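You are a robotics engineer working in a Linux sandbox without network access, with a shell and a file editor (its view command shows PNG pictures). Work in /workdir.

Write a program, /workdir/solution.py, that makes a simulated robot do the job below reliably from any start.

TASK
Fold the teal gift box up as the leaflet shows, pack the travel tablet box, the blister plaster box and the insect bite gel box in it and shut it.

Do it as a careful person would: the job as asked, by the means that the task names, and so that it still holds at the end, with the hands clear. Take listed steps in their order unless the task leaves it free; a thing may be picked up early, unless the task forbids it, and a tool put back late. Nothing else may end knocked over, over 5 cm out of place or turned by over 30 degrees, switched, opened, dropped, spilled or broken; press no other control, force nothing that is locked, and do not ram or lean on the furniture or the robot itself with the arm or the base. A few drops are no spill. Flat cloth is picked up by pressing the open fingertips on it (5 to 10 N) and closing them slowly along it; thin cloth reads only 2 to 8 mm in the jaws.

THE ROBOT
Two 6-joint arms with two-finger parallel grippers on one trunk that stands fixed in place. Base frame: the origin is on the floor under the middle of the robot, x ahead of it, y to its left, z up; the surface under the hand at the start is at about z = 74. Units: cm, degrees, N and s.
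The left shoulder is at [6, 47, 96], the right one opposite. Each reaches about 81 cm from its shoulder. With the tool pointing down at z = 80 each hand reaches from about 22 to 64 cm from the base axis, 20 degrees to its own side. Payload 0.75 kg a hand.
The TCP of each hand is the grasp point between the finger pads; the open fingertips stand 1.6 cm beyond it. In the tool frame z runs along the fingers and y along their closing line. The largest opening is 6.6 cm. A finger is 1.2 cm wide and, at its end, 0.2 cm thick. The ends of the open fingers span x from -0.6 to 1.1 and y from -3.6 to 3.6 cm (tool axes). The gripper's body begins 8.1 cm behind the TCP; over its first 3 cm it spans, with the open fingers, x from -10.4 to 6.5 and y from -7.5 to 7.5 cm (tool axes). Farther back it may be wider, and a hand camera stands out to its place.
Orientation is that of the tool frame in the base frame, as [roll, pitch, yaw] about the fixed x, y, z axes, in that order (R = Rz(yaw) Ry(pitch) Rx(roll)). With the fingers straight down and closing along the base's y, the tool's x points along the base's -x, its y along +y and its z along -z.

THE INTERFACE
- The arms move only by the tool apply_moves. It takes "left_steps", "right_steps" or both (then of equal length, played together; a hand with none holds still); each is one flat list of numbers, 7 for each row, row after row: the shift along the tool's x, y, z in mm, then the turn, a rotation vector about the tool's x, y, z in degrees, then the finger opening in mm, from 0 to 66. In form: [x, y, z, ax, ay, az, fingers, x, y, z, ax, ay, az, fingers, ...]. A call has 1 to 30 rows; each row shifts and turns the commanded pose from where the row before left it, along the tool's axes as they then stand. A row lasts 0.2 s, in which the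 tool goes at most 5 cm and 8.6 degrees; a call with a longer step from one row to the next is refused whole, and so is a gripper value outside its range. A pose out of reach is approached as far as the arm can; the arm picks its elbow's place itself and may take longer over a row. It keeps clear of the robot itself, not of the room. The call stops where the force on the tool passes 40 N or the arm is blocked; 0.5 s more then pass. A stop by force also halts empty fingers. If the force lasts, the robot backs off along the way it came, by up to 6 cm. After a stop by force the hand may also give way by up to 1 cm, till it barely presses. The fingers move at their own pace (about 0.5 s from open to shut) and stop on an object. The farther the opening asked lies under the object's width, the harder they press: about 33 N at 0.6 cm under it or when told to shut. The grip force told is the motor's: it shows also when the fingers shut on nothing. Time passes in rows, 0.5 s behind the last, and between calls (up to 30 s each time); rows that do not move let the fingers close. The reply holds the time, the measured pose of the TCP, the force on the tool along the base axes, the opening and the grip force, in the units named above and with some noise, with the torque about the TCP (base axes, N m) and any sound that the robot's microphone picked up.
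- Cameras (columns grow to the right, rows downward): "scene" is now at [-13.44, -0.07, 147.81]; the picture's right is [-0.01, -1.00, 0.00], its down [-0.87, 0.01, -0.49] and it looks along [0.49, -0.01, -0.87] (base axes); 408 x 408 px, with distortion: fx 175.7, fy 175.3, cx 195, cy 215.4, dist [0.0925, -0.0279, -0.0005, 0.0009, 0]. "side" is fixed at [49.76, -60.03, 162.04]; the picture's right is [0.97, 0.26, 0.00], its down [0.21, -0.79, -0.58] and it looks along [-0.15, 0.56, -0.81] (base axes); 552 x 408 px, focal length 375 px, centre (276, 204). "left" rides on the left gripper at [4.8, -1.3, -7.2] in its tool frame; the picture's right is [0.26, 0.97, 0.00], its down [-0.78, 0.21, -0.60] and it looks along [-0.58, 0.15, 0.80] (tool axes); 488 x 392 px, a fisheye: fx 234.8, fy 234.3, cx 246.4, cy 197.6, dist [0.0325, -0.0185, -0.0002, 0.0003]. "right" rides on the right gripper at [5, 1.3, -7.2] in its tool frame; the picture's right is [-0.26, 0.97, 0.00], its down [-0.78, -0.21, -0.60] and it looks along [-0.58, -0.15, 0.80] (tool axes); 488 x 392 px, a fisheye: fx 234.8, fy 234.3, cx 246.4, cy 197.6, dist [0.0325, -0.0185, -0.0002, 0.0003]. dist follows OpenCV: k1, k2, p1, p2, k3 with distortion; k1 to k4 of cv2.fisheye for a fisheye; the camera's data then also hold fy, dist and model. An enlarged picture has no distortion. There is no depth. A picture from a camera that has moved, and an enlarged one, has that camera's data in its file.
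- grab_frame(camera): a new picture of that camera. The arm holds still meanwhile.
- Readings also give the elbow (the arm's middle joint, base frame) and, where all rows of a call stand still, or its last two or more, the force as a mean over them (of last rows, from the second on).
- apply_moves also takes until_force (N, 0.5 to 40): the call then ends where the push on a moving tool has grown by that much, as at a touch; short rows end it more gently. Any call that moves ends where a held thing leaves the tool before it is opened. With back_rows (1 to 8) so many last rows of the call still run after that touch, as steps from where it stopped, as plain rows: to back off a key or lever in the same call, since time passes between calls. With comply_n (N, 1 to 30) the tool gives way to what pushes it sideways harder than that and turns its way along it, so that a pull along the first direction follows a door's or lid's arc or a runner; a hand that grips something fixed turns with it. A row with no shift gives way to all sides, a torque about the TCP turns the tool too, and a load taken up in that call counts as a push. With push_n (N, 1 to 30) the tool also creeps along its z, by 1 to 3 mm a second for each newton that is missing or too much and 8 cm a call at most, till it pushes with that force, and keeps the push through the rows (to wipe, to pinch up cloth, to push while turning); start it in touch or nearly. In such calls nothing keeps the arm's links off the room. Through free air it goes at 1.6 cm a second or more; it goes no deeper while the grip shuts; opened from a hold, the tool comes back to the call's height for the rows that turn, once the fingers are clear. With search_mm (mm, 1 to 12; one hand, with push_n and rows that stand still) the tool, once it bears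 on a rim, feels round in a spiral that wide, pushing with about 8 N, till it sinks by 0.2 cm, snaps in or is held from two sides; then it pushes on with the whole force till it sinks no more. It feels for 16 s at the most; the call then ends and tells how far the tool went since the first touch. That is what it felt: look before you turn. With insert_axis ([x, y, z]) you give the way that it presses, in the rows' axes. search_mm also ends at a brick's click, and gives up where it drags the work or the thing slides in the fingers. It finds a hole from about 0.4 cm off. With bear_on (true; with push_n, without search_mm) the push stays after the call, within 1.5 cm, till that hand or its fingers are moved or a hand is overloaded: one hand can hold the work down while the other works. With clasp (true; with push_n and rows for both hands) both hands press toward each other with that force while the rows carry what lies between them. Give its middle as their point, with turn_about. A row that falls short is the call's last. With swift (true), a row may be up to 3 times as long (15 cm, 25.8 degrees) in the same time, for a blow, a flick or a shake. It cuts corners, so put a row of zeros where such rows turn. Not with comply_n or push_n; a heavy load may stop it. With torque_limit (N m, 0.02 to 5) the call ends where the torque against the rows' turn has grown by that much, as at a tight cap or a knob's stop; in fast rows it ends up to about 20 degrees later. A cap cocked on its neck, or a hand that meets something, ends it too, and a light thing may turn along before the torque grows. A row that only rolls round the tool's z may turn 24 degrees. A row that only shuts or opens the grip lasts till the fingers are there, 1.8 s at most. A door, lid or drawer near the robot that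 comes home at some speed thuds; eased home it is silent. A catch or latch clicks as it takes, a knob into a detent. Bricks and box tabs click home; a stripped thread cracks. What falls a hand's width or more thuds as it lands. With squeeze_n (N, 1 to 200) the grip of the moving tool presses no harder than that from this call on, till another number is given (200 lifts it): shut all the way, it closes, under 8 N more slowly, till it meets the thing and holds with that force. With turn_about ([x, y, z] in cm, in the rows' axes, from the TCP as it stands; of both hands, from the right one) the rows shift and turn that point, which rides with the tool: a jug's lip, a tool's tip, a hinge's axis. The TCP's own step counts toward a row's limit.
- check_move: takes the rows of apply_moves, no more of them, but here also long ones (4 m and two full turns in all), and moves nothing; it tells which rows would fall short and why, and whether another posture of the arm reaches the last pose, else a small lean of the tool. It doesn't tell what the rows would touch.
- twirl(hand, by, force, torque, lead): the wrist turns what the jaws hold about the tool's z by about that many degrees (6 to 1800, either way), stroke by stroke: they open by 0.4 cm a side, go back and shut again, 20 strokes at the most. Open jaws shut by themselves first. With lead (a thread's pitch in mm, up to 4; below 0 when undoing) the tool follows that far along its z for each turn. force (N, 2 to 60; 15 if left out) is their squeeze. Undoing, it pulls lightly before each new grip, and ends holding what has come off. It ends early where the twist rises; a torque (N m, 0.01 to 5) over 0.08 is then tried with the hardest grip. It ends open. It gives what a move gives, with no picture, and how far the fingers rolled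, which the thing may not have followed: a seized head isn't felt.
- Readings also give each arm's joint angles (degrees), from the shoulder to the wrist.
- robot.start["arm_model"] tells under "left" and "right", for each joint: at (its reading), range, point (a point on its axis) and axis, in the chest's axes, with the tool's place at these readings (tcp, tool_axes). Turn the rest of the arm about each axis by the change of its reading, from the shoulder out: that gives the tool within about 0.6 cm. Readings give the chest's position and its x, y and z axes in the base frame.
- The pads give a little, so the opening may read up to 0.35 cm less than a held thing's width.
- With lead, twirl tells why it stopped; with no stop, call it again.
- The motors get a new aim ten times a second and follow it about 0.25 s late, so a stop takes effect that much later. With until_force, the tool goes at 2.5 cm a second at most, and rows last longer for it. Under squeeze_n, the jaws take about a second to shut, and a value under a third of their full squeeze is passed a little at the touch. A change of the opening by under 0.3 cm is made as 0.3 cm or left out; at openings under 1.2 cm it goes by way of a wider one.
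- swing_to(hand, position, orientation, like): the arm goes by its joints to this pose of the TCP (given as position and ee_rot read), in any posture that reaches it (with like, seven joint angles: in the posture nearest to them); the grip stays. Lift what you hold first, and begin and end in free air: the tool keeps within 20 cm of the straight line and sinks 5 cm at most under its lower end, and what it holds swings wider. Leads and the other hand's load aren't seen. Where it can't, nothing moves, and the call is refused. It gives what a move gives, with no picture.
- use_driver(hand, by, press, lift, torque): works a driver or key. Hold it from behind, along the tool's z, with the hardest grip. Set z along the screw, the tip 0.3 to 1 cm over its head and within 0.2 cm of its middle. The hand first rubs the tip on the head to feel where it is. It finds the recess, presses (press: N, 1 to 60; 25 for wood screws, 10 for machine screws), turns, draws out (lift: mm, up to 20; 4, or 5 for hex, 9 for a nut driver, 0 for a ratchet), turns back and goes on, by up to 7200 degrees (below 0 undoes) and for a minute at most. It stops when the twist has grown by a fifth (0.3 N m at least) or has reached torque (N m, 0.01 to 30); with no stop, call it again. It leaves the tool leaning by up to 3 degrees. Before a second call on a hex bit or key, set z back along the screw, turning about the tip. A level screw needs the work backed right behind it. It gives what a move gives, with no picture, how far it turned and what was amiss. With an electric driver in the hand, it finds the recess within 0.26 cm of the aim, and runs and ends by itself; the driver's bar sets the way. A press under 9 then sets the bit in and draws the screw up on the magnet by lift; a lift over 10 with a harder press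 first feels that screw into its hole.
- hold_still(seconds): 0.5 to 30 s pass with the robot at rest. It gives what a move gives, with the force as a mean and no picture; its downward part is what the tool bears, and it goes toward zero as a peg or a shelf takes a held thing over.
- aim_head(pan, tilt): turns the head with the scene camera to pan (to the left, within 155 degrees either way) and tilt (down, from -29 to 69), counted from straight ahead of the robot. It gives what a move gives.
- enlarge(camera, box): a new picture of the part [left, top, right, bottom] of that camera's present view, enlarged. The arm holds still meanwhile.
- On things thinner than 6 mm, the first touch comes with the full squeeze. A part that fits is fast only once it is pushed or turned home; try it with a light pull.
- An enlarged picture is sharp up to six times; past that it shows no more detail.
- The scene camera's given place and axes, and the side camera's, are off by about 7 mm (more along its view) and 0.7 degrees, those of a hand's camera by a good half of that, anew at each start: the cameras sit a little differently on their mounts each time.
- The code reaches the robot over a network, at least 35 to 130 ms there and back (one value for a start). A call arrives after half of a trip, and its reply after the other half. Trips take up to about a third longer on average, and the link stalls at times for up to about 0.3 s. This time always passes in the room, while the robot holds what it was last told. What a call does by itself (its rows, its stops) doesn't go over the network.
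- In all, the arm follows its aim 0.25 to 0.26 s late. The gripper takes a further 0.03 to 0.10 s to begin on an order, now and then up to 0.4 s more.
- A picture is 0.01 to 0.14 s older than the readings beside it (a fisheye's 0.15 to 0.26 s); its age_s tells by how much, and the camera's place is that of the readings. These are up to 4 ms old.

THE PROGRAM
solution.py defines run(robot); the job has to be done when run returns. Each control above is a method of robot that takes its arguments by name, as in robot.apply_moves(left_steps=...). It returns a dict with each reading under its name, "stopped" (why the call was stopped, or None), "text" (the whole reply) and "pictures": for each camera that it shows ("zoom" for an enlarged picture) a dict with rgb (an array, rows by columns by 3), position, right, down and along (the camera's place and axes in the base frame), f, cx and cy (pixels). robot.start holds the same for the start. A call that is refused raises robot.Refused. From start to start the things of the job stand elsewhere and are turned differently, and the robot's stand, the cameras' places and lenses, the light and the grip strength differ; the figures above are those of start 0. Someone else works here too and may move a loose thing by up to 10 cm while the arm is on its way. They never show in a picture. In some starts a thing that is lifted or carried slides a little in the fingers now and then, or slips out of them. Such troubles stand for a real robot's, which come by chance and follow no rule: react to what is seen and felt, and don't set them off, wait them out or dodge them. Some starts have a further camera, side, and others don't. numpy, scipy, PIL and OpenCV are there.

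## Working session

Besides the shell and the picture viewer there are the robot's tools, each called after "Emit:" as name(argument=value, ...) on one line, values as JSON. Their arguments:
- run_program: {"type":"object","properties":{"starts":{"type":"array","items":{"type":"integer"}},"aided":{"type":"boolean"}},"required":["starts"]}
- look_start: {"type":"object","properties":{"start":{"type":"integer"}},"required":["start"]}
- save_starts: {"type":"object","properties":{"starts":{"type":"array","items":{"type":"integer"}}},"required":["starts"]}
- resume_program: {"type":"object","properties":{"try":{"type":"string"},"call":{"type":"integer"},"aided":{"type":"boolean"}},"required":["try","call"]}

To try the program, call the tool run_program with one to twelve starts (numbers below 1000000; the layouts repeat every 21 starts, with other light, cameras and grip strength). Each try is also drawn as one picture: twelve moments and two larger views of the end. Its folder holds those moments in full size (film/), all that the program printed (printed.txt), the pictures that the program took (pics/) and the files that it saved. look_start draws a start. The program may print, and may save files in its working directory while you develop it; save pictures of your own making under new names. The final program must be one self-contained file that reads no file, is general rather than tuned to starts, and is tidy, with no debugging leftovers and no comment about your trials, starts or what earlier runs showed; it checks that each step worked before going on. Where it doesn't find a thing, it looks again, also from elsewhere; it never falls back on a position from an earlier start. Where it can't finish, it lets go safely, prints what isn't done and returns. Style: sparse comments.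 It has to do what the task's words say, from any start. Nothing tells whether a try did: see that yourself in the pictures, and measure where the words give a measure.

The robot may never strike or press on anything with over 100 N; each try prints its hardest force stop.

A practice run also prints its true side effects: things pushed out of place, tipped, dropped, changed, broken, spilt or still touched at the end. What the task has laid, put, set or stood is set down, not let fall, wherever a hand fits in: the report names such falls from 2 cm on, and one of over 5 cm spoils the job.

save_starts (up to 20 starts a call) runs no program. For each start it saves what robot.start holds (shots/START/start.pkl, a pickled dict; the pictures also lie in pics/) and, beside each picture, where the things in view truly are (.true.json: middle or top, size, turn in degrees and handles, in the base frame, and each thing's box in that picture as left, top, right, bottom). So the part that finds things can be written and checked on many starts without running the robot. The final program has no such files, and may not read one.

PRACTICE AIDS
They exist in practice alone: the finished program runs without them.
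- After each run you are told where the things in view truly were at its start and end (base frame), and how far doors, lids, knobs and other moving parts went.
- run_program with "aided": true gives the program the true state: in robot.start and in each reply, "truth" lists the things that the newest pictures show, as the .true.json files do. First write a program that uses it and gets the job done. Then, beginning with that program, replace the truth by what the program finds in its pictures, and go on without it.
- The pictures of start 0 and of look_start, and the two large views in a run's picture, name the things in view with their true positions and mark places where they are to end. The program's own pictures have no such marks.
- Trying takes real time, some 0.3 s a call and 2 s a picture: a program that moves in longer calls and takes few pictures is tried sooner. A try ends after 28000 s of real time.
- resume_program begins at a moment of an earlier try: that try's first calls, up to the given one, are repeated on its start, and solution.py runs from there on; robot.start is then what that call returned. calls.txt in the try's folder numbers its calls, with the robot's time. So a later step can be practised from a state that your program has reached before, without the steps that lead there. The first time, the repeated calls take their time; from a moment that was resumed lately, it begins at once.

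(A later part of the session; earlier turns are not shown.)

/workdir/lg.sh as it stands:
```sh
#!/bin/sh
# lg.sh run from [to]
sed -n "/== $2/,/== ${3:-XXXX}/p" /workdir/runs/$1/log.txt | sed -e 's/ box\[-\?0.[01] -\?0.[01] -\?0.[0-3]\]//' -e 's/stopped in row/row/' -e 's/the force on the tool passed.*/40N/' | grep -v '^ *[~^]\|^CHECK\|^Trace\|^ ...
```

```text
truly, at the end (base frame, cm): teal gift box middle [41.7, 3.5, 74.1], turned -180.0 degrees; travel tablet box middle [36.7, 1.4, 75.2], turned 86.0 degrees; teal gift box inside top [41.7, 3.3, 74.3], turned -180.0 degrees; blister plaster box middle [46.2, 2.7, 75.1], turned -90.0 degrees; insect bite gel box middle [41.5, 3.4, 75.3], turned -90.0 degrees; teal gift box wall top middle [41.6, 10.8, 78.9], turned to 94.9 degrees (shut 90.0, open 0.0); teal gift box right front ear middle [35.9, 10.8, 76.5], turned to 89.6 degrees (shut 90.0, open 0.0); teal gift box front wall middle [41.6, 11.2, 76.6], turned to 89.5 degrees (shut 90.0, open 0.0); teal gift box inner wall middle [41.6, 10.5, 76.5], turned to 85.5 degrees (shut 90.0, open 0.0); teal gift box lid flap middle [41.6, 10.0, 76.7], turned to 84.5 degrees (shut 90.0, open 0.0); teal gift box left front ear middle [47.3, 10.8, 76.5], turned to 89.6 degrees (shut 90.0, open 0.0); face cream pot middle [42.7, 81.7, 110.9], turned -81.0 degrees; zinc capsule box middle [41.9, -84.1, 111.0], turned -90.0 degrees; camomile tea box middle [42.5, -84.5, 84.0], turned -90.0 degrees; teal gift box back wall middle [41.7, -4.3, 76.6], turned to 87.5 degrees (shut 90.0, open 0.0); teal gift box right back ear middle [35.8, -3.9, 76.5], turned to 89.5 degrees (shut 90.0, open 0.0)
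truly, parts that move: teal gift box right back ear turns from 90 (shut) to 0 (open) degrees: 0 at the start, -74.6 to 170.1 on the way, 89.5 at the end; teal gift box back wall turns from 90 (shut) to 0 (open) degrees: -0 at the start, -0 to 90.6 on the way, 87.5 at the end; teal gift box right lid wing turns from 90 (shut) to 0 (open) degrees: 0 at the start, 0 to 172 on the way, 94.9 at the end; teal gift box lid turns from 90 (shut) to 0 (open) degrees: 0 at the start, -5.5 to 93.7 on the way, 93.7 at the end; teal gift box right side turns from 90 (shut) to 0 (open) degrees: 0 at the start, 0 to 159.8 on the way, 91.5 at the end; teal gift box left back ear turns from 90 (shut) to 0 (open) degrees: 0 at the start, -64.5 to 170.1 on the way, 89.4 at the end; teal gift box lid flap turns from 90 (shut) to 0 (open) degrees: 0 at the start, -25.7 to 105.3 on the way, 84.5 at the end; teal gift box left lid wing turns from 90 (shut) to 0 (open) degrees: 0 at the start, -0.5 to 172 on the way, 94.9 at the end
{'FW': 90, 'WT': 88, 'IW': 92, 'BW': 89, 'LID': 95, 'FL': 61, 's-': 90, 'e--': 90, 'e-+': 90, 'w-': 97, 's+': 90, 'e+-': 90, 'e++': 90, 'w+': 97} calls 503

start 1044: the program ran to its end; ended at 1135 s after 585 calls; force stops 0; side effects: none; picture: runs/078_start1044/film.png
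truly, at the start (base frame, cm): teal gift box middle [47.9, -13.2, 74.1], turned -163.0 degrees; travel tablet box middle [33.3, 10.5, 74.9], turned 92.0 degrees; teal gift box inside top [48.0, -13.4, 74.3], turned -163.0 degrees; blister plaster box middle [44.5, 22.5, 74.8], turned -127.0 degrees; insect bite gel box middle [44.5, -48.8, 75.0], turned -83.0 degrees; teal gift box right back ear middle [40.4, -26.1, 74.1], turned to 0.0 degrees (shut 90.0, open 0.0); teal gift box right side middle [37.4, -16.5, 74.1], turned to 0.0 degrees (shut 90.0, open 0.0); teal gift box right lid wing middle [44.3, -35.3, 74.1], turned to 0.0 degrees (shut 90.0, open 0.0); teal gift box back wall middle [50.9, -22.9, 74.1], turned to -0.0 degrees (shut 90.0, open 0.0); teal gift box right front ear middle [34.3, -6.7, 74.1], turned to -0.0 degrees (shut 90.0, open 0.0); teal gift box lid middle [53.8, -32.0, 74.1], turned to 0.0 degrees (shut 90.0, open 0.0); teal gift box front wall middle [44.9, -3.6, 74.1], turned to -0.0 degrees (shut 90.0, open 0.0); teal gift box wall top middle [44.1, -1.0, 74.1], turned to -0.0 degrees (shut 90.0, open 0.0); teal gift box left back ear middle [61.5, -19.5, 74.1], turned to 0.0 degrees (shut 90.0, open 0.0); teal gift box lid flap middle [56.5, -40.7, 74.1], turned to 0.0 degrees (shut 90.0, open 0.0); teal gift box inner wall middle [43.3, 1.6, 74.1], turned to 0.0 degrees (shut 90.0, open 0.0)
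truly, at the end (base frame, cm): teal gift box middle [42.1, 3.8, 74.1], turned 174.0 degrees; travel tablet box middle [37.3, 3.5, 75.2], turned 84.0 degrees; teal gift box inside top [42.1, 3.6, 74.3], turned 174.0 degrees; blister plaster box middle [46.4, 2.6, 75.1], turned 84.0 degrees; insect bite gel box middle [41.8, 2.9, 75.3], turned 84.0 degrees; teal gift box wall top middle [42.8, 11.1, 78.9], turned to 94.7 degrees (shut 90.0, open 0.0); teal gift box right front ear middle [37.1, 11.6, 76.5], turned to 89.6 degrees (shut 90.0, open 0.0); teal gift box front wall middle [42.9, 11.4, 76.6], turned to 89.5 degrees (shut 90.0, open 0.0); teal gift box inner wall middle [42.8, 10.8, 76.5], turned to 85.8 degrees (shut 90.0, open 0.0); teal gift box lid flap middle [42.7, 10.3, 76.9], turned to 85.3 degrees (shut 90.0, open 0.0); teal gift box left front ear middle [48.5, 10.5, 76.6], turned to 89.6 degrees (shut 90.0, open 0.0); teal gift box right side middle [33.5, 4.6, 76.6], turned to 90.7 degrees (shut 90.0, open 0.0); teal gift box right lid wing middle [34.0, 4.2, 77.1], turned to 94.4 degrees (shut 90.0, open 0.0); teal gift box lid middle [42.0, 3.1, 78.9], turned to 92.9 degrees (shut 90.0, open 0.0); teal gift box left lid wing middle [50.0, 2.6, 77.1], turned to 95.4 degrees (shut 90.0, open 0.0); teal gift box left side middle [50.7, 2.9, 76.6], turned to 90.0 degrees (shut 90.0, open 0.0)
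truly, parts that move: teal gift box right back ear turns from 90 (shut) to 0 (open) degrees: 0 at the start, -74.1 to 168.7 on the way, 89.4 at the end; teal gift box right side turns from 90 (shut) to 0 (open) degrees: 0 at the start, 0 to 159.7 on the way, 90.7 at the end; teal gift box right lid wing turns from 90 (shut) to 0 (open) degrees: 0 at the start, 0 to 172 on the way, 94.4 at the end; teal gift box back wall turns from 90 (shut) to 0 (open) degrees: -0 at the start, -0 to 90.6 on the way, 87.2 at the end; teal gift box right front ear turns from 90 (shut) to 0 (open) degrees: -0 at the start, -74.1 to 162.7 on the way, 89.6 at the end; teal gift box lid turns from 90 (shut) to 0 (open) degrees: 0 at the start, -4 to 92.9 on the way, 92.9 at the end; teal gift box front wall turns from 90 (shut) to 0 (open) degrees: -0 at the start, -0.1 to 90.5 on the way, 89.5 at the end; teal gift box wall top turns from 90 (shut) to 0 (open) degrees: -0 at the start, -0 to 97.1 on the way, 94.7 at the end
{'FW': 90, 'WT': 88, 'IW': 92, 'BW': 88, 'LID': 96, 'FL': 57, 's-': 90, 'e--': 90, 'e-+': 90, 'w-': 97, 's+': 90, 'e+-': 90, 'e++': 90, 'w+': 97} calls 585

start 1029: the program ran to its end; ended at 1098 s after 511 calls; force stops 1, the hardest at 40 N; side effects: travel box is still touched; picture: runs/078_start1029/film.png
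truly, at the start (base frame, cm): teal gift box middle [38.7, 1.0, 74.1], turned 152.0 degrees; travel tablet box middle [56.6, 23.7, 74.9], turned -24.0 degrees; teal gift box inside top [38.7, 0.9, 74.3], turned 152.0 degrees; blister plaster box middle [52.3, 39.0, 74.8], turned 78.0 degrees; insect bite gel box middle [39.5, -39.9, 75.0], turned -15.0 degrees; teal gift box right front ear middle [33.7, 15.2, 74.1], turned to -0.0 degrees (shut 90.0, open 0.0); teal gift box inner wall middle [46.0, 14.8, 74.1], turned to -0.0 degrees (shut 90.0, open 0.0); teal gift box wall top middle [44.7, 12.4, 74.1], turned to -0.0 degrees (shut 90.0, open 0.0); teal gift box front wall middle [43.4, 10.0, 74.1], turned to -0.0 degrees (shut 90.0, open 0.0); teal gift box right side middle [28.9, 6.2, 74.1], turned to 0.0 degrees (shut 90.0, open 0.0); teal gift box right lid wing middle [20.6, -11.9, 74.1], turned to 0.0 degrees (shut 90.0, open 0.0); teal gift box lid middle [29.6, -16.3, 74.1], turned to -0.0 degrees (shut 90.0, open 0.0); teal gift box back wall middle [34.1, -7.9, 74.1], turned to -0.0 degrees (shut 90.0, open 0.0); teal gift box right back ear middle [24.3, -2.7, 74.1], turned to 0.0 degrees (shut 90.0, open 0.0); teal gift box left front ear middle [53.3, 5.0, 74.1], turned to -0.0 degrees (shut 90.0, open 0.0); teal gift box lid flap middle [25.4, -24.4, 74.1], turned to 0.0 degrees (shut 90.0, open 0.0)
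truly, at the end (base frame, cm): teal gift box middle [41.3, 2.9, 74.1], turned 179.0 degrees; travel tablet box middle [63.8, 28.0, 74.9], turned -1.0 degrees; teal gift box inside top [41.3, 2.7, 74.3], turned 179.0 degrees; blister plaster box middle [52.3, 39.0, 74.8], turned 78.0 degrees; insect bite gel box middle [49.9, -44.0, 75.0], turned 0.0 degrees; teal gift box back wall middle [41.1, -7.2, 74.2], turned to 0.1 degrees (shut 90.0, open 0.0); teal gift box left back ear middle [47.1, -4.5, 76.5], turned to 89.9 degrees (shut 90.0, open 0.0); teal gift box right back ear middle [35.3, -4.3, 76.5], turned to 91.3 degrees (shut 90.0, open 0.0); teal gift box left side middle [49.9, 2.8, 76.6], turned to 91.4 degrees (shut 90.0, open 0.0); teal gift box right side middle [32.7, 3.0, 76.6], turned to 91.2 degrees (shut 90.0, open 0.0); teal gift box left front ear middle [47.0, 10.2, 76.5], turned to 88.5 degrees (shut 90.0, open 0.0); teal gift box inner wall middle [41.4, 11.2, 79.1], turned to 81.0 degrees (shut 90.0, open 0.0); teal gift box right front ear middle [35.7, 10.4, 76.5], turned to 88.3 degrees (shut 90.0, open 0.0); teal gift box front wall middle [41.4, 12.0, 76.1], turned to 52.4 degrees (shut 90.0, open 0.0); teal gift box lid middle [41.0, -16.7, 74.2], turned to -0.1 degrees (shut 90.0, open 0.0); teal gift box wall top middle [41.4, 13.5, 78.3], turned to 34.3 degrees (shut 90.0, open 0.0)
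truly, parts that move: teal gift box right front ear turns from 90 (shut) to 0 (open) degrees: -0 at the start, -71.8 to 163.9 on the way, 88.3 at the end; teal gift box inner wall turns from 90 (shut) to 0 (open) degrees: -0 at the start, -0 to 140.2 on the way, 81 at the end; teal gift box wall top turns from 90 (shut) to 0 (open) degrees: -0 at the start, -0 to 60.5 on the way, 34.3 at the end; teal gift box front wall turns from 90 (shut) to 0 (open) degrees: -0 at the start, -0.1 to 90.7 on the way, 52.4 at the end; teal gift box right side turns from 90 (shut) to 0 (open) degrees: 0 at the start, 0 to 159 on the way, 91.2 at the end; teal gift box right lid wing turns from 90 (shut) to 0 (open) degrees: 0 at the start, 0 to 0 on the way, 0 at the end; teal gift box lid turns from 90 (shut) to 0 (open) degrees: -0 at the start, -0.2 to -0 on the way, -0.1 at the end; teal gift box back wall turns from 90 (shut) to 0 (open) degrees: -0 at the start, -0 to 0.2 on the way, 0.1 at the end
fold_front <run_path>.Failed: rolling the front wall into its slots
{'FW': 55, 'WT': 33, 'IW': 93, 'BW': 0, 'LID': 0, 'FL': 0, 's-': 92, 'e--': 90, 'e-+': 90, 'w-': 0, 's+': 91, 'e+-': 89, 'e++': 91, 'w+': 0} calls 511

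start 1049: the program ran to its end; ended at 1209 s after 598 calls; force stops 0; side effects: none; picture: runs/078_start1049/film.png
truly, at the start (base frame, cm): teal gift box middle [47.6, -3.1, 74.1], turned 179.0 degrees; travel tablet box middle [42.4, 22.7, 74.9], turned 59.0 degrees; teal gift box inside top [47.6, -3.3, 74.3], turned 179.0 degrees; blister plaster box middle [53.1, 29.0, 74.8], turned -9.0 degrees; insect bite gel box middle [59.3, -40.8, 75.0], turned 72.0 degrees; teal gift box right back ear middle [36.4, -13.0, 74.1], turned to 0.0 degrees (shut 90.0, open 0.0); teal gift box right side middle [36.6, -2.9, 74.1], turned to 0.0 degrees (shut 90.0, open 0.0); teal gift box right lid wing middle [37.3, -22.9, 74.1], turned to 0.0 degrees (shut 90.0, open 0.0); teal gift box back wall middle [47.5, -13.2, 74.1], turned to -0.0 degrees (shut 90.0, open 0.0); teal gift box lid middle [47.3, -22.7, 74.1], turned to 0.0 degrees (shut 90.0, open 0.0); teal gift box right front ear middle [36.7, 7.3, 74.1], turned to -0.0 degrees (shut 90.0, open 0.0); teal gift box inner wall middle [47.9, 12.4, 74.1], turned to 0.0 degrees (shut 90.0, open 0.0); teal gift box wall top middle [47.8, 9.7, 74.1], turned to -0.0 degrees (shut 90.0, open 0.0); teal gift box front wall middle [47.8, 7.0, 74.1], turned to -0.0 degrees (shut 90.0, open 0.0); teal gift box lid flap middle [47.2, -31.8, 74.1], turned to 0.0 degrees (shut 90.0, open 0.0); teal gift box left back ear middle [58.5, -13.3, 74.1], turned to 0.0 degrees (shut 90.0, open 0.0)
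truly, at the end (base frame, cm): teal gift box middle [44.1, 3.3, 74.1], turned 176.0 degrees; travel tablet box middle [39.1, 3.3, 75.2], turned 85.0 degrees; teal gift box inside top [44.1, 3.1, 74.3], turned 176.0 degrees; blister plaster box middle [48.5, 2.8, 75.1], turned -94.0 degrees; insect bite gel box middle [43.8, 3.1, 75.3], turned 86.0 degrees; face cream pot middle [52.7, 71.7, 110.9], turned -81.0 degrees; teal gift box wall top middle [44.6, 10.6, 78.9], turned to 91.8 degrees (shut 90.0, open 0.0); teal gift box right front ear middle [38.9, 11.0, 76.6], turned to 89.6 degrees (shut 90.0, open 0.0); teal gift box front wall middle [44.6, 11.0, 76.6], turned to 89.5 degrees (shut 90.0, open 0.0); teal gift box inner wall middle [44.6, 10.3, 76.6], turned to 88.7 degrees (shut 90.0, open 0.0); teal gift box lid flap middle [44.6, 9.9, 77.0], turned to 85.5 degrees (shut 90.0, open 0.0); teal gift box left front ear middle [50.3, 10.2, 76.5], turned to 89.6 degrees (shut 90.0, open 0.0); teal gift box right side middle [35.5, 3.9, 76.6], turned to 89.4 degrees (shut 90.0, open 0.0); teal gift box right lid wing middle [36.0, 3.4, 77.1], turned to 94.2 degrees (shut 90.0, open 0.0); teal gift box back wall middle [43.6, -4.5, 76.6], turned to 87.4 degrees (shut 90.0, open 0.0)
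truly, parts that move: teal gift box right back ear turns from 90 (shut) to 0 (open) degrees: 0 at the start, -35.4 to 164.9 on the way, 89.4 at the end; teal gift box right side turns from 90 (shut) to 0 (open) degrees: 0 at the start, -0.1 to 148.9 on the way, 89.4 at the end; teal gift box right lid wing turns from 90 (shut) to 0 (open) degrees: 0 at the start, 0 to 172 on the way, 94.2 at the end; teal gift box back wall turns from 90 (shut) to 0 (open) degrees: -0 at the start, -0 to 90.5 on the way, 87.4 at the end; teal gift box lid turns from 90 (shut) to 0 (open) degrees: 0 at the start, -11.5 to 92.8 on the way, 92.8 at the end; teal gift box right front ear turns from 90 (shut) to 0 (open) degrees: -0 at the start, -35.4 to 172 on the way, 89.6 at the end; teal gift box inner wall turns from 90 (shut) to 0 (open) degrees: 0 at the start, 0 to 108.4 on the way, 88.7 at the end; teal gift box wall top turns from 90 (shut) to 0 (open) degrees: -0 at the start, -0 to 97.1 on the way, 91.8 at the end
{'FW': 90, 'WT': 88, 'IW': 92, 'BW': 88, 'LID': 97, 'FL': 56, 's-': 90, 'e--': 90, 'e-+': 90, 'w-': 97, 's+': 90, 'e+-': 90, 'e++': 90, 'w+': 97} calls 598

start 1054: the program ran to its end; ended at 1178 s after 599 calls; force stops 0; side effects: none; picture: runs/078_start1054/film.png
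truly, at the start (base frame, cm): teal gift box middle [48.9, 2.4, 74.1], turned 177.0 degrees; travel tablet box middle [44.0, 29.1, 74.9], turned 67.0 degrees; teal gift box inside top [48.9, 2.3, 74.3], turned 177.0 degrees; blister plaster box middle [67.9, 20.1, 74.8], turned 62.0 degrees; insect bite gel box middle [49.2, -40.9, 75.0], turned -48.0 degrees; teal gift box right back ear middle [37.5, -7.1, 74.1], turned to 0.0 degrees (shut 90.0, open 0.0); teal gift box right lid wing middle [38.0, -17.0, 74.1], turned to 0.0 degrees (shut 90.0, open 0.0); teal gift box right side middle [37.9, 3.0, 74.1], turned to 0.0 degrees (shut 90.0, open 0.0); teal gift box right front ear middle [38.4, 13.2, 74.1], turned to -0.0 degrees (shut 90.0, open 0.0); teal gift box back wall middle [48.5, -7.6, 74.1], turned to -0.0 degrees (shut 90.0, open 0.0); teal gift box lid middle [48.0, -17.2, 74.1], turned to 0.0 degrees (shut 90.0, open 0.0); teal gift box front wall middle [49.4, 12.5, 74.1], turned to -0.0 degrees (shut 90.0, open 0.0); teal gift box wall top middle [49.5, 15.2, 74.1], turned to -0.0 degrees (shut 90.0, open 0.0); teal gift box inner wall middle [49.7, 17.9, 74.1], turned to 0.0 degrees (shut 90.0, open 0.0); teal gift box lid flap middle [47.6, -26.3, 74.1], turned to 0.0 degrees (shut 90.0, open 0.0); teal gift box left back ear middle [59.5, -8.1, 74.1], turned to 0.0 degrees (shut 90.0, open 0.0)
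truly, at the end (base frame, cm): teal gift box middle [44.3, 3.8, 74.1], turned 178.0 degrees; travel tablet box middle [39.6, 3.5, 75.2], turned 87.0 degrees; teal gift box inside top [44.3, 3.7, 74.3], turned 178.0 degrees; blister plaster box middle [48.7, 3.3, 75.1], turned -93.0 degrees; insect bite gel box middle [44.3, 3.6, 75.3], turned 88.0 degrees; face cream pot middle [52.7, 71.7, 110.9], turned -81.0 degrees; teal gift box wall top middle [44.5, 11.2, 78.9], turned to 91.9 degrees (shut 90.0, open 0.0); teal gift box right front ear middle [38.8, 11.3, 76.6], turned to 89.6 degrees (shut 90.0, open 0.0); teal gift box front wall middle [44.5, 11.5, 76.6], turned to 89.5 degrees (shut 90.0, open 0.0); teal gift box inner wall middle [44.5, 10.8, 76.6], turned to 88.6 degrees (shut 90.0, open 0.0); teal gift box lid flap middle [44.5, 10.4, 77.0], turned to 85.4 degrees (shut 90.0, open 0.0); teal gift box left front ear middle [50.2, 11.0, 76.5], turned to 89.6 degrees (shut 90.0, open 0.0); teal gift box right side middle [35.7, 4.1, 76.6], turned to 89.4 degrees (shut 90.0, open 0.0); teal gift box right lid wing middle [36.2, 3.6, 77.1], turned to 93.8 degrees (shut 90.0, open 0.0); teal gift box lid middle [44.3, 3.1, 78.9], turned to 92.8 degrees (shut 90.0, open 0.0)
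truly, parts that move: teal gift box right back ear turns from 90 (shut) to 0 (open) degrees: 0 at the start, -36.1 to 163.9 on the way, 89.4 at the end; teal gift box right lid wing turns from 90 (shut) to 0 (open) degrees: 0 at the start, 0 to 172 on the way, 93.8 at the end; teal gift box right side turns from 90 (shut) to 0 (open) degrees: 0 at the start, 0 to 149 on the way, 89.4 at the end; teal gift box right front ear turns from 90 (shut) to 0 (open) degrees: -0 at the start, -36.1 to 172 on the way, 89.6 at the end; teal gift box back wall turns from 90 (shut) to 0 (open) degrees: -0 at the start, -0 to 90.5 on the way, 87.3 at the end; teal gift box lid turns from 90 (shut) to 0 (open) degrees: 0 at the start, -6 to 92.8 on the way, 92.8 at the end; teal gift box front wall turns from 90 (shut) to 0 (open) degrees: -0 at the start, -0.1 to 90.5 on the way, 89.5 at the end; teal gift box wall top turns from 90 (shut) to 0 (open) degrees: -0 at the start, -0.1 to 97 on the way, 91.9 at the end
{'FW': 90, 'WT': 88, 'IW': 92, 'BW': 89, 'LID': 97, 'FL': 60, 's-': 90, 'e--': 90, 'e-+': 90, 'w-': 97, 's+': 90, 'e+-': 90, 'e++': 90, 'w+': 97} calls 599

start 1020: the program ran to its end; ended at 1151 s after 578 calls; force stops 0; side effects: none; picture: runs/078_start1020/film.png
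truly, at the start (base frame, cm): teal gift box middle [37.6, 12.8, 74.1], turned 167.0 degrees; travel tablet box middle [56.5, 27.7, 74.9], turned -34.0 degrees; teal gift box inside top [37.6, 12.6, 74.3], turned 167.0 degrees; blister plaster box middle [43.4, 50.9, 74.8], turned 146.0 degrees; insect bite gel box middle [50.2, -21.6, 75.0], turned 165.0 degrees; teal gift box back wall middle [35.4, 3.0, 74.1], turned to -0.0 degrees (shut 90.0, open 0.0); teal gift box right lid wing middle [23.4, -4.4, 74.1], turned to 0.0 degrees (shut 90.0, open 0.0); teal gift box lid middle [33.2, -6.3, 74.1], turned to -0.0 degrees (shut 90.0, open 0.0); teal gift box right back ear middle [24.6, 5.5, 74.1], turned to 0.0 degrees (shut 90.0, open 0.0); teal gift box inner wall middle [41.1, 27.9, 74.1], turned to 0.0 degrees (shut 90.0, open 0.0); teal gift box wall top middle [40.5, 25.3, 74.1], turned to -0.0 degrees (shut 90.0, open 0.0); teal gift box lid flap middle [31.2, -15.2, 74.1], turned to 0.0 degrees (shut 90.0, open 0.0); teal gift box right side middle [26.8, 15.3, 74.1], turned to -0.0 degrees (shut 90.0, open 0.0); teal gift box left lid wing middle [42.9, -8.9, 74.1], turned to 0.0 degrees (shut 90.0, open 0.0); teal gift box front wall middle [39.9, 22.6, 74.1], turned to -0.0 degrees (shut 90.0, open 0.0); teal gift box left back ear middle [46.2, 0.6, 74.1], turned to 0.0 degrees (shut 90.0, open 0.0)
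truly, at the end (base frame, cm): teal gift box middle [42.2, 3.6, 74.1], turned 178.0 degrees; travel tablet box middle [37.7, 3.2, 75.2], turned -93.0 degrees; teal gift box inside top [42.2, 3.5, 74.3], turned 178.0 degrees; blister plaster box middle [46.6, 2.7, 75.1], turned 87.0 degrees; insect bite gel box middle [42.2, 3.5, 75.3], turned -92.0 degrees; camomile tea box middle [42.5, -74.5, 84.0], turned -90.0 degrees; camomile tea box middle [49.8, -74.5, 84.0], turned -90.0 degrees; teal gift box wall top middle [42.5, 11.0, 78.9], turned to 91.9 degrees (shut 90.0, open 0.0); teal gift box right front ear middle [36.8, 11.2, 76.6], turned to 89.6 degrees (shut 90.0, open 0.0); teal gift box front wall middle [42.5, 11.3, 76.6], turned to 89.4 degrees (shut 90.0, open 0.0); teal gift box inner wall middle [42.5, 10.7, 76.6], turned to 88.7 degrees (shut 90.0, open 0.0); teal gift box lid flap middle [42.5, 10.2, 76.9], turned to 85.4 degrees (shut 90.0, open 0.0); teal gift box left front ear middle [48.3, 10.7, 76.6], turned to 89.6 degrees (shut 90.0, open 0.0); teal gift box back wall middle [41.9, -4.1, 76.6], turned to 87.4 degrees (shut 90.0, open 0.0); teal gift box right side middle [33.6, 4.0, 76.6], turned to 90.0 degrees (shut 90.0, open 0.0); teal gift box right lid wing middle [34.1, 3.6, 77.1], turned to 94.7 degrees (shut 90.0, open 0.0)
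truly, parts that move: teal gift box back wall turns from 90 (shut) to 0 (open) degrees: -0 at the start, -0 to 90.6 on the way, 87.4 at the end; teal gift box right lid wing turns from 90 (shut) to 0 (open) degrees: 0 at the start, 0 to 172 on the way, 94.7 at the end; teal gift box lid turns from 90 (shut) to 0 (open) degrees: -0 at the start, -8.8 to 92.8 on the way, 92.8 at the end; teal gift box right back ear turns from 90 (shut) to 0 (open) degrees: 0 at the start, -70.8 to 167.9 on the way, 89.4 at the end; teal gift box inner wall turns from 90 (shut) to 0 (open) degrees: 0 at the start, -0.1 to 109.1 on the way, 88.7 at the end; teal gift box wall top turns from 90 (shut) to 0 (open) degrees: -0 at the start, -0.1 to 97.4 on the way, 91.9 at the end; teal gift box lid flap turns from 90 (shut) to 0 (open) degrees: 0 at the start, -26.6 to 103.2 on the way, 85.4 at the end; teal gift box right side turns from 90 (shut) to 0 (open) degrees: -0 at the start, -0 to 158.7 on the way, 90 at the end
{'FW': 90, 'WT': 88, 'IW': 92, 'BW': 88, 'LID': 99, 'FL': 56, 's-': 90, 'e--': 90, 'e-+': 90, 'w-': 97, 's+': 90, 'e+-': 90, 'e++': 90, 'w+': 97} calls 578

start 1004: the program ran to its end; ended at 1102 s after 550 calls; force stops 0; side effects: none; picture: runs/078_start1004/film.png
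truly, at the start (base frame, cm): teal gift box middle [48.2, -14.9, 74.1], turned 10.0 degrees; travel tablet box middle [39.7, 25.9, 74.9], turned 83.0 degrees; teal gift box inside top [48.2, -14.7, 74.3], turned 10.0 degrees; blister plaster box middle [50.1, 24.6, 74.8], turned 20.0 degrees; insect bite gel box middle [57.8, -40.2, 75.0], turned 109.0 degrees; teal gift box left front ear middle [39.1, -26.8, 74.1], turned to -0.0 degrees (shut 90.0, open 0.0); teal gift box left side middle [37.3, -16.7, 74.1], turned to 0.0 degrees (shut 90.0, open 0.0); teal gift box front wall middle [49.9, -24.8, 74.1], turned to -0.0 degrees (shut 90.0, open 0.0); teal gift box wall top middle [50.4, -27.5, 74.1], turned to -0.0 degrees (shut 90.0, open 0.0); teal gift box inner wall middle [50.8, -30.1, 74.1], turned to 0.0 degrees (shut 90.0, open 0.0); teal gift box left lid wing middle [34.9, 3.1, 74.1], turned to 0.0 degrees (shut 90.0, open 0.0); teal gift box left back ear middle [35.6, -6.9, 74.1], turned to 0.0 degrees (shut 90.0, open 0.0); teal gift box lid flap middle [43.3, 13.4, 74.1], turned to 0.0 degrees (shut 90.0, open 0.0); teal gift box back wall middle [46.5, -4.9, 74.1], turned to -0.0 degrees (shut 90.0, open 0.0); teal gift box lid middle [44.8, 4.5, 74.1], turned to 0.0 degrees (shut 90.0, open 0.0); teal gift box right front ear middle [60.8, -23.1, 74.1], turned to -0.0 degrees (shut 90.0, open 0.0)
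truly, at the end (base frame, cm): teal gift box middle [41.4, -3.8, 74.1], turned 1.0 degrees; travel tablet box middle [36.8, -3.4, 75.2], turned 90.0 degrees; teal gift box inside top [41.4, -3.6, 74.3], turned 1.0 degrees; blister plaster box middle [46.1, -3.2, 75.1], turned -88.0 degrees; insect bite gel box middle [41.4, -3.3, 75.3], turned -88.0 degrees; face cream pot middle [42.7, 76.7, 110.9], turned -81.0 degrees; teal gift box wall top middle [41.5, -11.2, 78.9], turned to 91.4 degrees (shut 90.0, open 0.0); teal gift box left front ear middle [35.8, -11.3, 76.6], turned to 89.6 degrees (shut 90.0, open 0.0); teal gift box front wall middle [41.5, -11.5, 76.6], turned to 89.4 degrees (shut 90.0, open 0.0); teal gift box inner wall middle [41.5, -10.8, 76.6], turned to 88.6 degrees (shut 90.0, open 0.0); teal gift box lid flap middle [41.5, -10.4, 77.0], turned to 86.1 degrees (shut 90.0, open 0.0); teal gift box right front ear middle [47.2, -11.0, 76.5], turned to 89.6 degrees (shut 90.0, open 0.0); teal gift box back wall middle [41.2, 4.0, 76.6], turned to 87.4 degrees (shut 90.0, open 0.0); teal gift box lid middle [41.4, -3.1, 78.9], turned to 92.7 degrees (shut 90.0, open 0.0); teal gift box left back ear middle [35.3, 3.4, 76.5], turned to 89.4 degrees (shut 90.0, open 0.0); teal gift box left side middle [32.7, -4.0, 76.6], turned to 90.0 degrees (shut 90.0, open 0.0)
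truly, parts that move: teal gift box left front ear turns from 90 (shut) to 0 (open) degrees: -0 at the start, -69.2 to 160.3 on the way, 89.6 at the end; teal gift box left side turns from 90 (shut) to 0 (open) degrees: 0 at the start, 0 to 158.3 on the way, 90 at the end; teal gift box front wall turns from 90 (shut) to 0 (open) degrees: -0 at the start, -0.1 to 90.5 on the way, 89.4 at the end; teal gift box wall top turns from 90 (shut) to 0 (open) degrees: -0 at the start, -0.9 to 97.3 on the way, 91.4 at the end; teal gift box inner wall turns from 90 (shut) to 0 (open) degrees: 0 at the start, 0 to 105.3 on the way, 88.6 at the end; teal gift box left lid wing turns from 90 (shut) to 0 (open) degrees: 0 at the start, 0 to 172 on the way, 94.4 at the end; teal gift box left back ear turns from 90 (shut) to 0 (open) degrees: 0 at the start, -69.2 to 170.2 on the way, 89.4 at the end; teal gift box lid flap turns from 90 (shut) to 0 (open) degrees: 0 at the start, -24 to 103.7 on the way, 86.1 at the end
{'FW': 90, 'WT': 88, 'IW': 92, 'BW': 88, 'LID': 96, 'FL': 56, 's-': 90, 'e--': 90, 'e-+': 90, 'w-': 97, 's+': 90, 'e+-': 90, 'e++': 90, 'w+': 97} calls 550
```

```bash
cd /workdir; ./lg.sh 078_start1024 pack | grep -v Trouble| head -16; ./lg.sh 078_start1029 fold_ears | grep -v Trouble | head -70
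```

```text
== pack
picked w=3.91 g=8.5 FL=53 LID=-0 rw=95 F=[0 0 0] e=[ 0.02 -0.03 -0.03]
put      BW=28 F=[-1  1  6] e=[ 0.07 -0.07 -0.12]
TRAVEL left 0.49
look31  fault 0.004
cartons (4.2 0.1 1.2 -0) seen [ 5.9 -1.1]
STOP the travel tablet box has moved 
look32  fault 0.005
cartons (4.2 0.1 1.2 -0) seen [ 5.7 -1.1]
STOP the travel tablet box has moved 
look33 FL=57/53 fault 0.006
cartons (4.2 0.1 1.2 -1) seen [ 5.7 -1.1]
STOP the travel tablet box has moved 
look34 FL=57/53 fault 0.005
cartons (4.2 0.1 1.2 -0) seen [ 6. -1.]
STOP the travel tablet box has moved 
== fold_ears
held     RS=90 rbe=-34 rfe=-34 F=[ 1 -2 23] e=[ 0.3  -0.23 -0.08]
ear      LS=82 lbe=168 F=[-16 -10   3] e=[ 0.04 -0.05  0.13]
look13 s-=82 
held     lbe=90 F=[ 2 -2 23] e=[ 0.31 -0.24 -0.09]
ear      RS=82 rbe=170 F=[12  9 -6] e=[-0.21  0.02  0.09]
look14 s+=83 
look17  mv[-0.1 0.7 -0.3] 
held     rbe=92 F=[-3 -7 22] e=[-0.14  0.42 -0.17]
ear      LS=72 lfe=165 F=[-20  14   3] e=[-0.11  0.07  0.13]
look18 s-=73 
held     lfe=88 F=[-4 -6 22] e=[-0.15  0.4  -0.16]
ear      RS=74 rfe=164 F=[10 -9 -7] e=[-0.09 -0.06 -0.02]
look19 s+=75 
== fold_front
held     rfe=88 F=[-4 -6 21] e=[-0.12  0.36 -0.13]
close     (-1.76,0.29)(4.58,0.10) w=6.2 g=8 F=[-5  7 13]
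prised   IW=6 WT=6 (-0.83,0.32)(4.47,1.06) w=5.22 g=12 F=[-15  21  16]
prised   IW=10 WT=10 (-0.81,0.31)(4.31,1.76) w=5.19 g=10 F=[-15  24  15]
prised   IW=26 WT=14 (-0.34,0.40)(3.58,3.19) w=4.67 g=3 F=[-21  30  15]
STOP row 5 (left hand): 40N
TRAVEL left 0.56
look20 IW=8 
held      F=[-2 -8 26] e=[-0.23  0.28 -0.16]
TRAVEL left 0.88
close     (-1.61,0.31)(4.48,0.08) w=5.95 g=8 F=[-10  13  12]
prised   IW=20 WT=3 (-0.70,0.31)(4.35,1.08) w=4.97 g=11 F=[-17  23  16]
prised   IW=27 WT=6 (-0.57,0.31)(4.15,1.77) w=4.8 g=8 F=[-17  23  15]
prised   IW=43 WT=10 (-0.27,0.40)(3.40,3.18) w=4.46 g=5 F=[-20  30  15]
prised   IW=55 (-0.60,0.59)(2.68,3.81) w=4.46 g=5 F=[-20  30  13]
nudge    IW=24 LS=92 WT=0 (-4.59,2.95)(0.19,3.64) w=4.69 g=2 F=[ 22 -15  -8]
nudge    RS=92 (-4.57,3.00)(0.17,3.67) w=4.64 g=2 F=[-14  11   5]
feel 0.65 RS=91
raised   FW=82 IW=107 RS=91 WT=11 lfe=89 rfe=89 (-2.30,4.74)(0.46,2.67) w=3.31 g=3 F=[-10  12   9]
tuck     FW=87 IW=123 RS=92 WT=9 (-2.61,3.70)(0.26,2.25) w=3.08 g=2 F=[-11  10   7]
tucked   FW=90 IW=140 WT=10 (-2.58,1.65)(0.17,1.64) w=2.61 g=2 F=[ 11 -14   0]
seat 2   IW=136 WT=22 (-2.05,1.56)(0.14,1.64) w=2.05 g=17 F=[-17  20   7]
seat -4  IW=132 WT=31 (-1.68,1.75)(0.12,1.64) w=1.66 g=14 F=[ 10 -11   0]
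seat -9  IW=130 WT=38 (-1.42,1.79)(0.08,1.57) w=1.38 g=20 F=[  9 -11   0]
seat -14 IW=128 WT=44 (-1.34,1.89)(0.07,1.55) w=1.31 g=20 F=[ 11 -14  -3]
seat -19 WT=40 (-1.53,2.04)(0.09,1.49) w=1.57 g=20 F=[ 11 -14  -5]
STOP the inner wall does not come upright 
look21 WT=48/20 IW=60/81 s-=92 s+=92 
held     FW=52 IW=81 WT=20 lfe=88 rfe=88 F=[-3 -4 27] e=[-0.11  0.2  -0.15]
outside  FW=88 lfe=90 rfe=90 (-5.51,7.01)(0.23,3.67) w=6.5 g=1 F=[14 -9 -6]
tuck     FW=79 IW=110 WT=16 lfe=90 rfe=90 (-2.57,4.12)(0.56,2.50) w=3.39 g=10 F=[-11  11  12]
tucked   FW=89 IW=125 WT=30 lfe=90 rfe=90 (-2.53,1.37)(0.18,1.37) w=2.57 g=1 F=[ 11 -13   1]
seat 2   FW=91 IW=128 WT=45 lfe=90 rfe=90 (-1.26,1.21)(0.15,1.26) w=1.27 g=14 F=[-11  13   4]
seat -8  IW=122 WT=56 (-1.02,1.28)(0.09,1.13) w=0.98 g=20 F=[ 14 -16  -8]
seat 0   IW=120 WT=60 (-0.84,1.20)(0.12,1.20) w=0.82 g=20 F=[-12  13   6]
seat 7    (-0.81,1.08)(0.24,1.20) w=0.92 g=20 F=[-14  15  11]
seat 13   (-0.83,0.91)(0.56,1.23) w=1.28 g=20 F=[-18  22  14]
look22 FW=51 WT=53/33 IW=69/81 
held     FW=52 IW=81 WT=33 lfe=88 rfe=88 F=[-4 -5 24] e=[-0.03  0.11 -0.14]
TRAVEL left 0.52
outside  FW=88 lfe=90 rfe=90 (-5.87,6.43)(0.25,3.60) w=6.6 g=0 F=[13 -9 -5]
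tuck     FW=84 IW=98 RS=92 rfe=95 (-2.49,3.91)(0.36,2.47) w=3.05 g=3 F=[-9 10  8]
tucked   FW=89 IW=114 WT=43 rfe=90 (-2.41,1.38)(0.37,1.36) w=2.64 g=1 F=[  9 -11  -2]
seat 2   FW=91 IW=122 WT=57 (-0.89,1.29)(0.10,1.34) w=0.85 g=18 F=[-13  17   2]
seat -8  IW=121 WT=58 (-1.01,1.39)(0.10,1.24) w=0.98 g=20 F=[ 18 -20  -9]
seat 0   IW=120 WT=60 (-0.88,1.36)(0.10,1.36) w=0.84 g=18 F=[-9 10  3]
seat 7    (-0.84,1.24)(0.20,1.36) w=0.91 g=18 F=[-10  13   9]
seat 13   (-0.81,1.09)(0.53,1.39) w=1.24 g=20 F=[-14  19  10]
look23 FW=51 WT=60/34 IW=61/81 
held     FW=52 IW=81 RS=91 WT=34 lfe=88 rfe=88 F=[-5 -4 24] e=[ 0.09  0.04 -0.15]
outside  FW=87 lfe=90 rfe=90 (-5.79,6.34)(0.27,3.53) w=6.54 g=0 F=[13 -9 -6]
tuck     FW=81 IW=108 WT=23 (-2.74,3.78)(0.38,2.21) w=3.35 g=11 F=[-10  10   6]
tucked   FW=89 IW=114 WT=43 (-2.43,1.37)(0.23,1.37) w=2.52 g=0 F=[ 10 -12  -1]
seat 2   FW=91 IW=124 WT=54 (-0.91,1.23)(0.13,1.27) w=0.9 g=18 F=[-13  16   2]
seat -8  IW=121 WT=58 (-1.02,1.25)(0.10,1.10) w=0.99 g=20 F=[ 17 -21  -8]
```

```bash
cd /workdir; for d in runs/078_start*; do echo $d $(grep -h 'TRAVEL\|^Trouble' $d/log.txt | cut -c1-90 | sort | uniq -c | tr '\n' '|'); grep -A1 '^inside' $d/log.txt | grep -v '^--' | sed 's/seen.*//;s/call.*//' | tr '\n' ' '; echo; done | cut -c1-420; cat runs/078_start*/kinds.txt | sed 's/^[0-9]* //' | awk '{k=$0; gsub(/[-0-9.]+/,"",k); k=substr(k,1,50); if(!(k in s)){s[k]=1; print substr($0,1,220)}}' | grep -v '^left_\|^right_\|^chest\|^head\|^t:'
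```

```text
runs/078_start1004 1 TRAVEL left 0.51| 1 TRAVEL left 0.55| 1 TRAVEL left 0.57| 1 TRAVEL left 0.62| 1 TRAVEL left 0.68| 1 TRAVEL left 0.76| 1 TRAVEL left 0.9| 1 TRAVEL left 0.96| 1 TRAVEL left 1.11| 1 TRAVEL right 0.51| 1 TRAVEL right 0.56|
inside [] [-6.7   6.65]  cartons (4.7 0.4 1.2 -2) (-4.5 0.2 1.1 -0) (0.1 0.3 1.3 -0)  
runs/078_start1020 1 TRAVEL left 0.49| 1 TRAVEL left 0.52| 1 TRAVEL left 0.53| 1 TRAVEL left 0.58| 1 TRAVEL left 0.62| 1 TRAVEL left 0.63| 1 TRAVEL left 0.67| 1 TRAVEL left 0.79| 1 TRAVEL right 0.45| 1 TRAVEL right 0.5| 1 TRAVEL right 0.54| 1 TRAVEL right 0.62| 1 TRAVEL right 0.9| 1 Trouble in moving the travel tablet box aside: the travel tablet box is not in the jaws|
inside [] [-6.7  6.6]  cartons (4.5 0.7 1.2 -1) (-4.4 0.8 1.1 0) (-0.1 0.1 1.3 0)  inside [] [-6.6  6.6]  cartons (4.5 0.7 1.2 -0) (-4.5 0.8 1.1 -0) (-0.0 0.2 1.3 -0)  inside [] [-6.6  6.8]  cartons (4.4 0.7 1.2 -1) (-4.4 0.8 1.1 0) (-0.0 0.2 1.3 0)  
runs/078_start1024 1 TRAVEL left 0.46| 1 TRAVEL left 0.49| 1 TRAVEL left 0.5| 1 TRAVEL left 0.58| 1 TRAVEL left 0.61| 1 TRAVEL left 0.62| 1 TRAVEL left 0.64| 1 TRAVEL left 0.65| 1 TRAVEL right 0.51| 1 TRAVEL right 0.55| 7 Trouble in packing the blister plaster box: the blister plaster box has moved| 4 Trouble in packing the travel tablet box: the travel tablet box has moved|

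runs/078_start1029 2 TRAVEL left 0.52| 1 TRAVEL left 0.56| 2 TRAVEL left 0.6| 1 TRAVEL left 0.62| 1 TRAVEL left 0.63| 1 TRAVEL left 0.88| 1 Trouble in moving the travel tablet box aside: the travel tablet box is not in the jaws| 1 Trouble in rolling the front wall into its slots: stopped in row 5 (left hand): the force | 1 Trouble in rolling the front wall into its slots: the inner wall does not come upright|

runs/078_start1034 1 TRAVEL right 0.51| 1 TRAVEL right 0.54| 1 Trouble in packing the travel tablet box: the travel tablet box has moved|
inside [] [-6.75  7.15]  cartons (5.4 2.0 1.2 -4) (-4.0 0.7 1.1 0) (0.6 0.0 1.3 -1)  
runs/078_start1044 1 TRAVEL left 0.46| 2 TRAVEL left 0.57| 1 TRAVEL left 0.66| 1 TRAVEL left 0.71| 1 TRAVEL left 0.9| 1 TRAVEL left 1.01| 1 TRAVEL left 1.06| 1 TRAVEL right 0.49|
inside [] [-6.55  6.85]  cartons (4.7 0.7 1.2 -1) (-4.3 0.6 1.1 -0) (0.2 0.8 1.3 -0)  
runs/078_start1049 2 TRAVEL left 0.45| 2 TRAVEL left 0.53| 1 TRAVEL left 0.64| 1 TRAVEL right 0.49|
inside [] [-6.75  6.9 ]  cartons (5.0 0.6 1.2 -1) (-4.4 0.4 1.1 -0) (0.4 0.4 1.3 -0)  inside [] [-6.7  6.9]  cartons (5.0 0.5 1.2 -1) (-4.3 0.5 1.1 -0) (0.4 0.4 1.3 -0)  inside [] [-6.7   6.85]  cartons (5.1 0.5 1.2 -1) (-4.3 0.5 1.1 -0) (0.4 0.4 1.3 -0)  
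runs/078_start1054 1 TRAVEL left 0.48| 1 TRAVEL left 0.5| 1 TRAVEL left 0.63| 1 TRAVEL left 0.65| 1 TRAVEL left 0.74| 1 TRAVEL right 0.46| 2 TRAVEL right 0.47| 1 TRAVEL right 0.5| 1 TRAVEL right 0.52| 1 TRAVEL right 0.54| 1 TRAVEL right 0.6| 1 TRAVEL right 0.65|
inside [] [-6.8   7.75]  cartons (4.6 0.5 1.2 -1) (-4.5 0.3 1.1 0) (-0.1 0.1 1.3 0)  
runs/078_start19 1 TRAVEL left 0.45| 2 TRAVEL left 0.46| 1 TRAVEL left 0.48| 2 TRAVEL left 0.5| 1 TRAVEL left 0.59| 1 TRAVEL left 0.6| 1 TRAVEL left 0.85| 1 TRAVEL right 0.59| 1 TRAVEL right 0.6|
inside [] [-6.9   6.65]  cartons (5.2 0.7 1.2 -0) (-4.2 1.2 1.1 1) (0.5 1.0 1.3 -0)  inside [] [-6.85  6.6 ]  cartons (5.2 0.7 1.2 -0) (-4.2 1.2 1.1 1) (0.5 1.0 1.3 -0)  inside [] [-6.9   6.65]  cartons (5.1 0.7 1.2 -0) (-4.2 1.2 1.1 1) (0.4 1.0 1.3 -0)  
runs/078_start24 1 TRAVEL left 0.48| 2 TRAVEL left 0.49| 1 TRAVEL left 0.5| 2 TRAVEL left 0.51| 1 TRAVEL right 0.46| 1 TRAVEL right 0.48| 2 TRAVEL right 0.51| 1 TRAVEL right 0.53| 1 TRAVEL right 0.58| 1 TRAVEL right 0.59|
inside [1] [-6.5   7.35]  cartons (5.0 1.6 1.2 -0) (-4.7 -0.3 1.1 -0) (0.2 0.0 1.3 -0)  inside [] [-6.4   7.25]  cartons (4.9 1.6 1.2 0) (-4.7 -0.3 1.1 -1) (0.3 -0.0 1.3 0)  inside [] [-6.45  7.25]  cartons (4.9 1.6 1.2 -0) (-4.7 -0.2 1.1 -1) (0.2 0.0 1.3 -0)  inside [] [-6.5   7.05]  cartons (4.8 1.6 1.2 -0) (-4.6 -0.3 1.1 -1) (0.3 0.0 1.3 -0)  
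runs/078_start25 1 TRAVEL left 0.46| 1 TRAVEL left 0.47| 1 TRAVEL left 0.48| 1 TRAVEL left 0.51| 1 TRAVEL left 0.54| 1 TRAVEL left 0.55| 1 TRAVEL left 0.57| 1 TRAVEL left 0.69| 1 TRAVEL left 1.06| 1 TRAVEL right 0.48| 1 TRAVEL right 0.5| 1 TRAVEL right 0.51| 2 TRAVEL right 0.55| 1 TRAVEL right 0.67| 1 TRAVEL right 0.68| 1 TRAVEL right 0.69| 1 TRAVEL right 0.71| 1 Trouble in folding a side up: stopped in row 6 (left h
inside [] [-6.8   6.65]  cartons (4.5 -0.1 1.2 -0) (-4.8 0.4 1.1 1) (-0.3 0.7 1.3 -0)  
runs/078_start30 3 TRAVEL left 0.46| 1 TRAVEL left 0.47| 2 TRAVEL left 0.5| 1 TRAVEL left 0.63| 1 TRAVEL right 0.49| 1 TRAVEL right 0.52| 1 TRAVEL right 0.65| 1 Trouble in moving the travel tablet box aside: the travel tablet box is not in the jaws|
inside [] [-6.6  6.7]  cartons (5.1 -0.0 1.2 -1) (-3.9 0.1 1.1 0) (0.5 -0.1 1.3 0)  inside [] [-6.6  6.7]  cartons (5.1 0.0 1.2 -0) (-4.0 0.1 1.1 1) (0.5 -0.1 1.3 -0)  inside [] [-6.65  6.65]  cartons (5.0 0.1 1.2 -1) (-4.0 0.1 1.1 0) (0.4 -0.1 1.3 0)  
taken
3.78 times; it has an f, cx and cy of its own
left joints allow a turn about the tool's z of: [220.0, -130.0]
right joints allow a turn about the tool's z of: [160.0, -190.0]
heard: click, click
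stopped in row 5 (left hand): the held thing left the tool; the commanded pose is now the measured one
stopped in row 5 (right hand): the held thing left the tool; the commanded pose is now the measured one
stops so far: 1, the hardest at 40 N
stopped in row 5 (left hand): the force on the tool passed its limit at 40 N (the readings are from after the stop); the commanded pose is now the measured one
```

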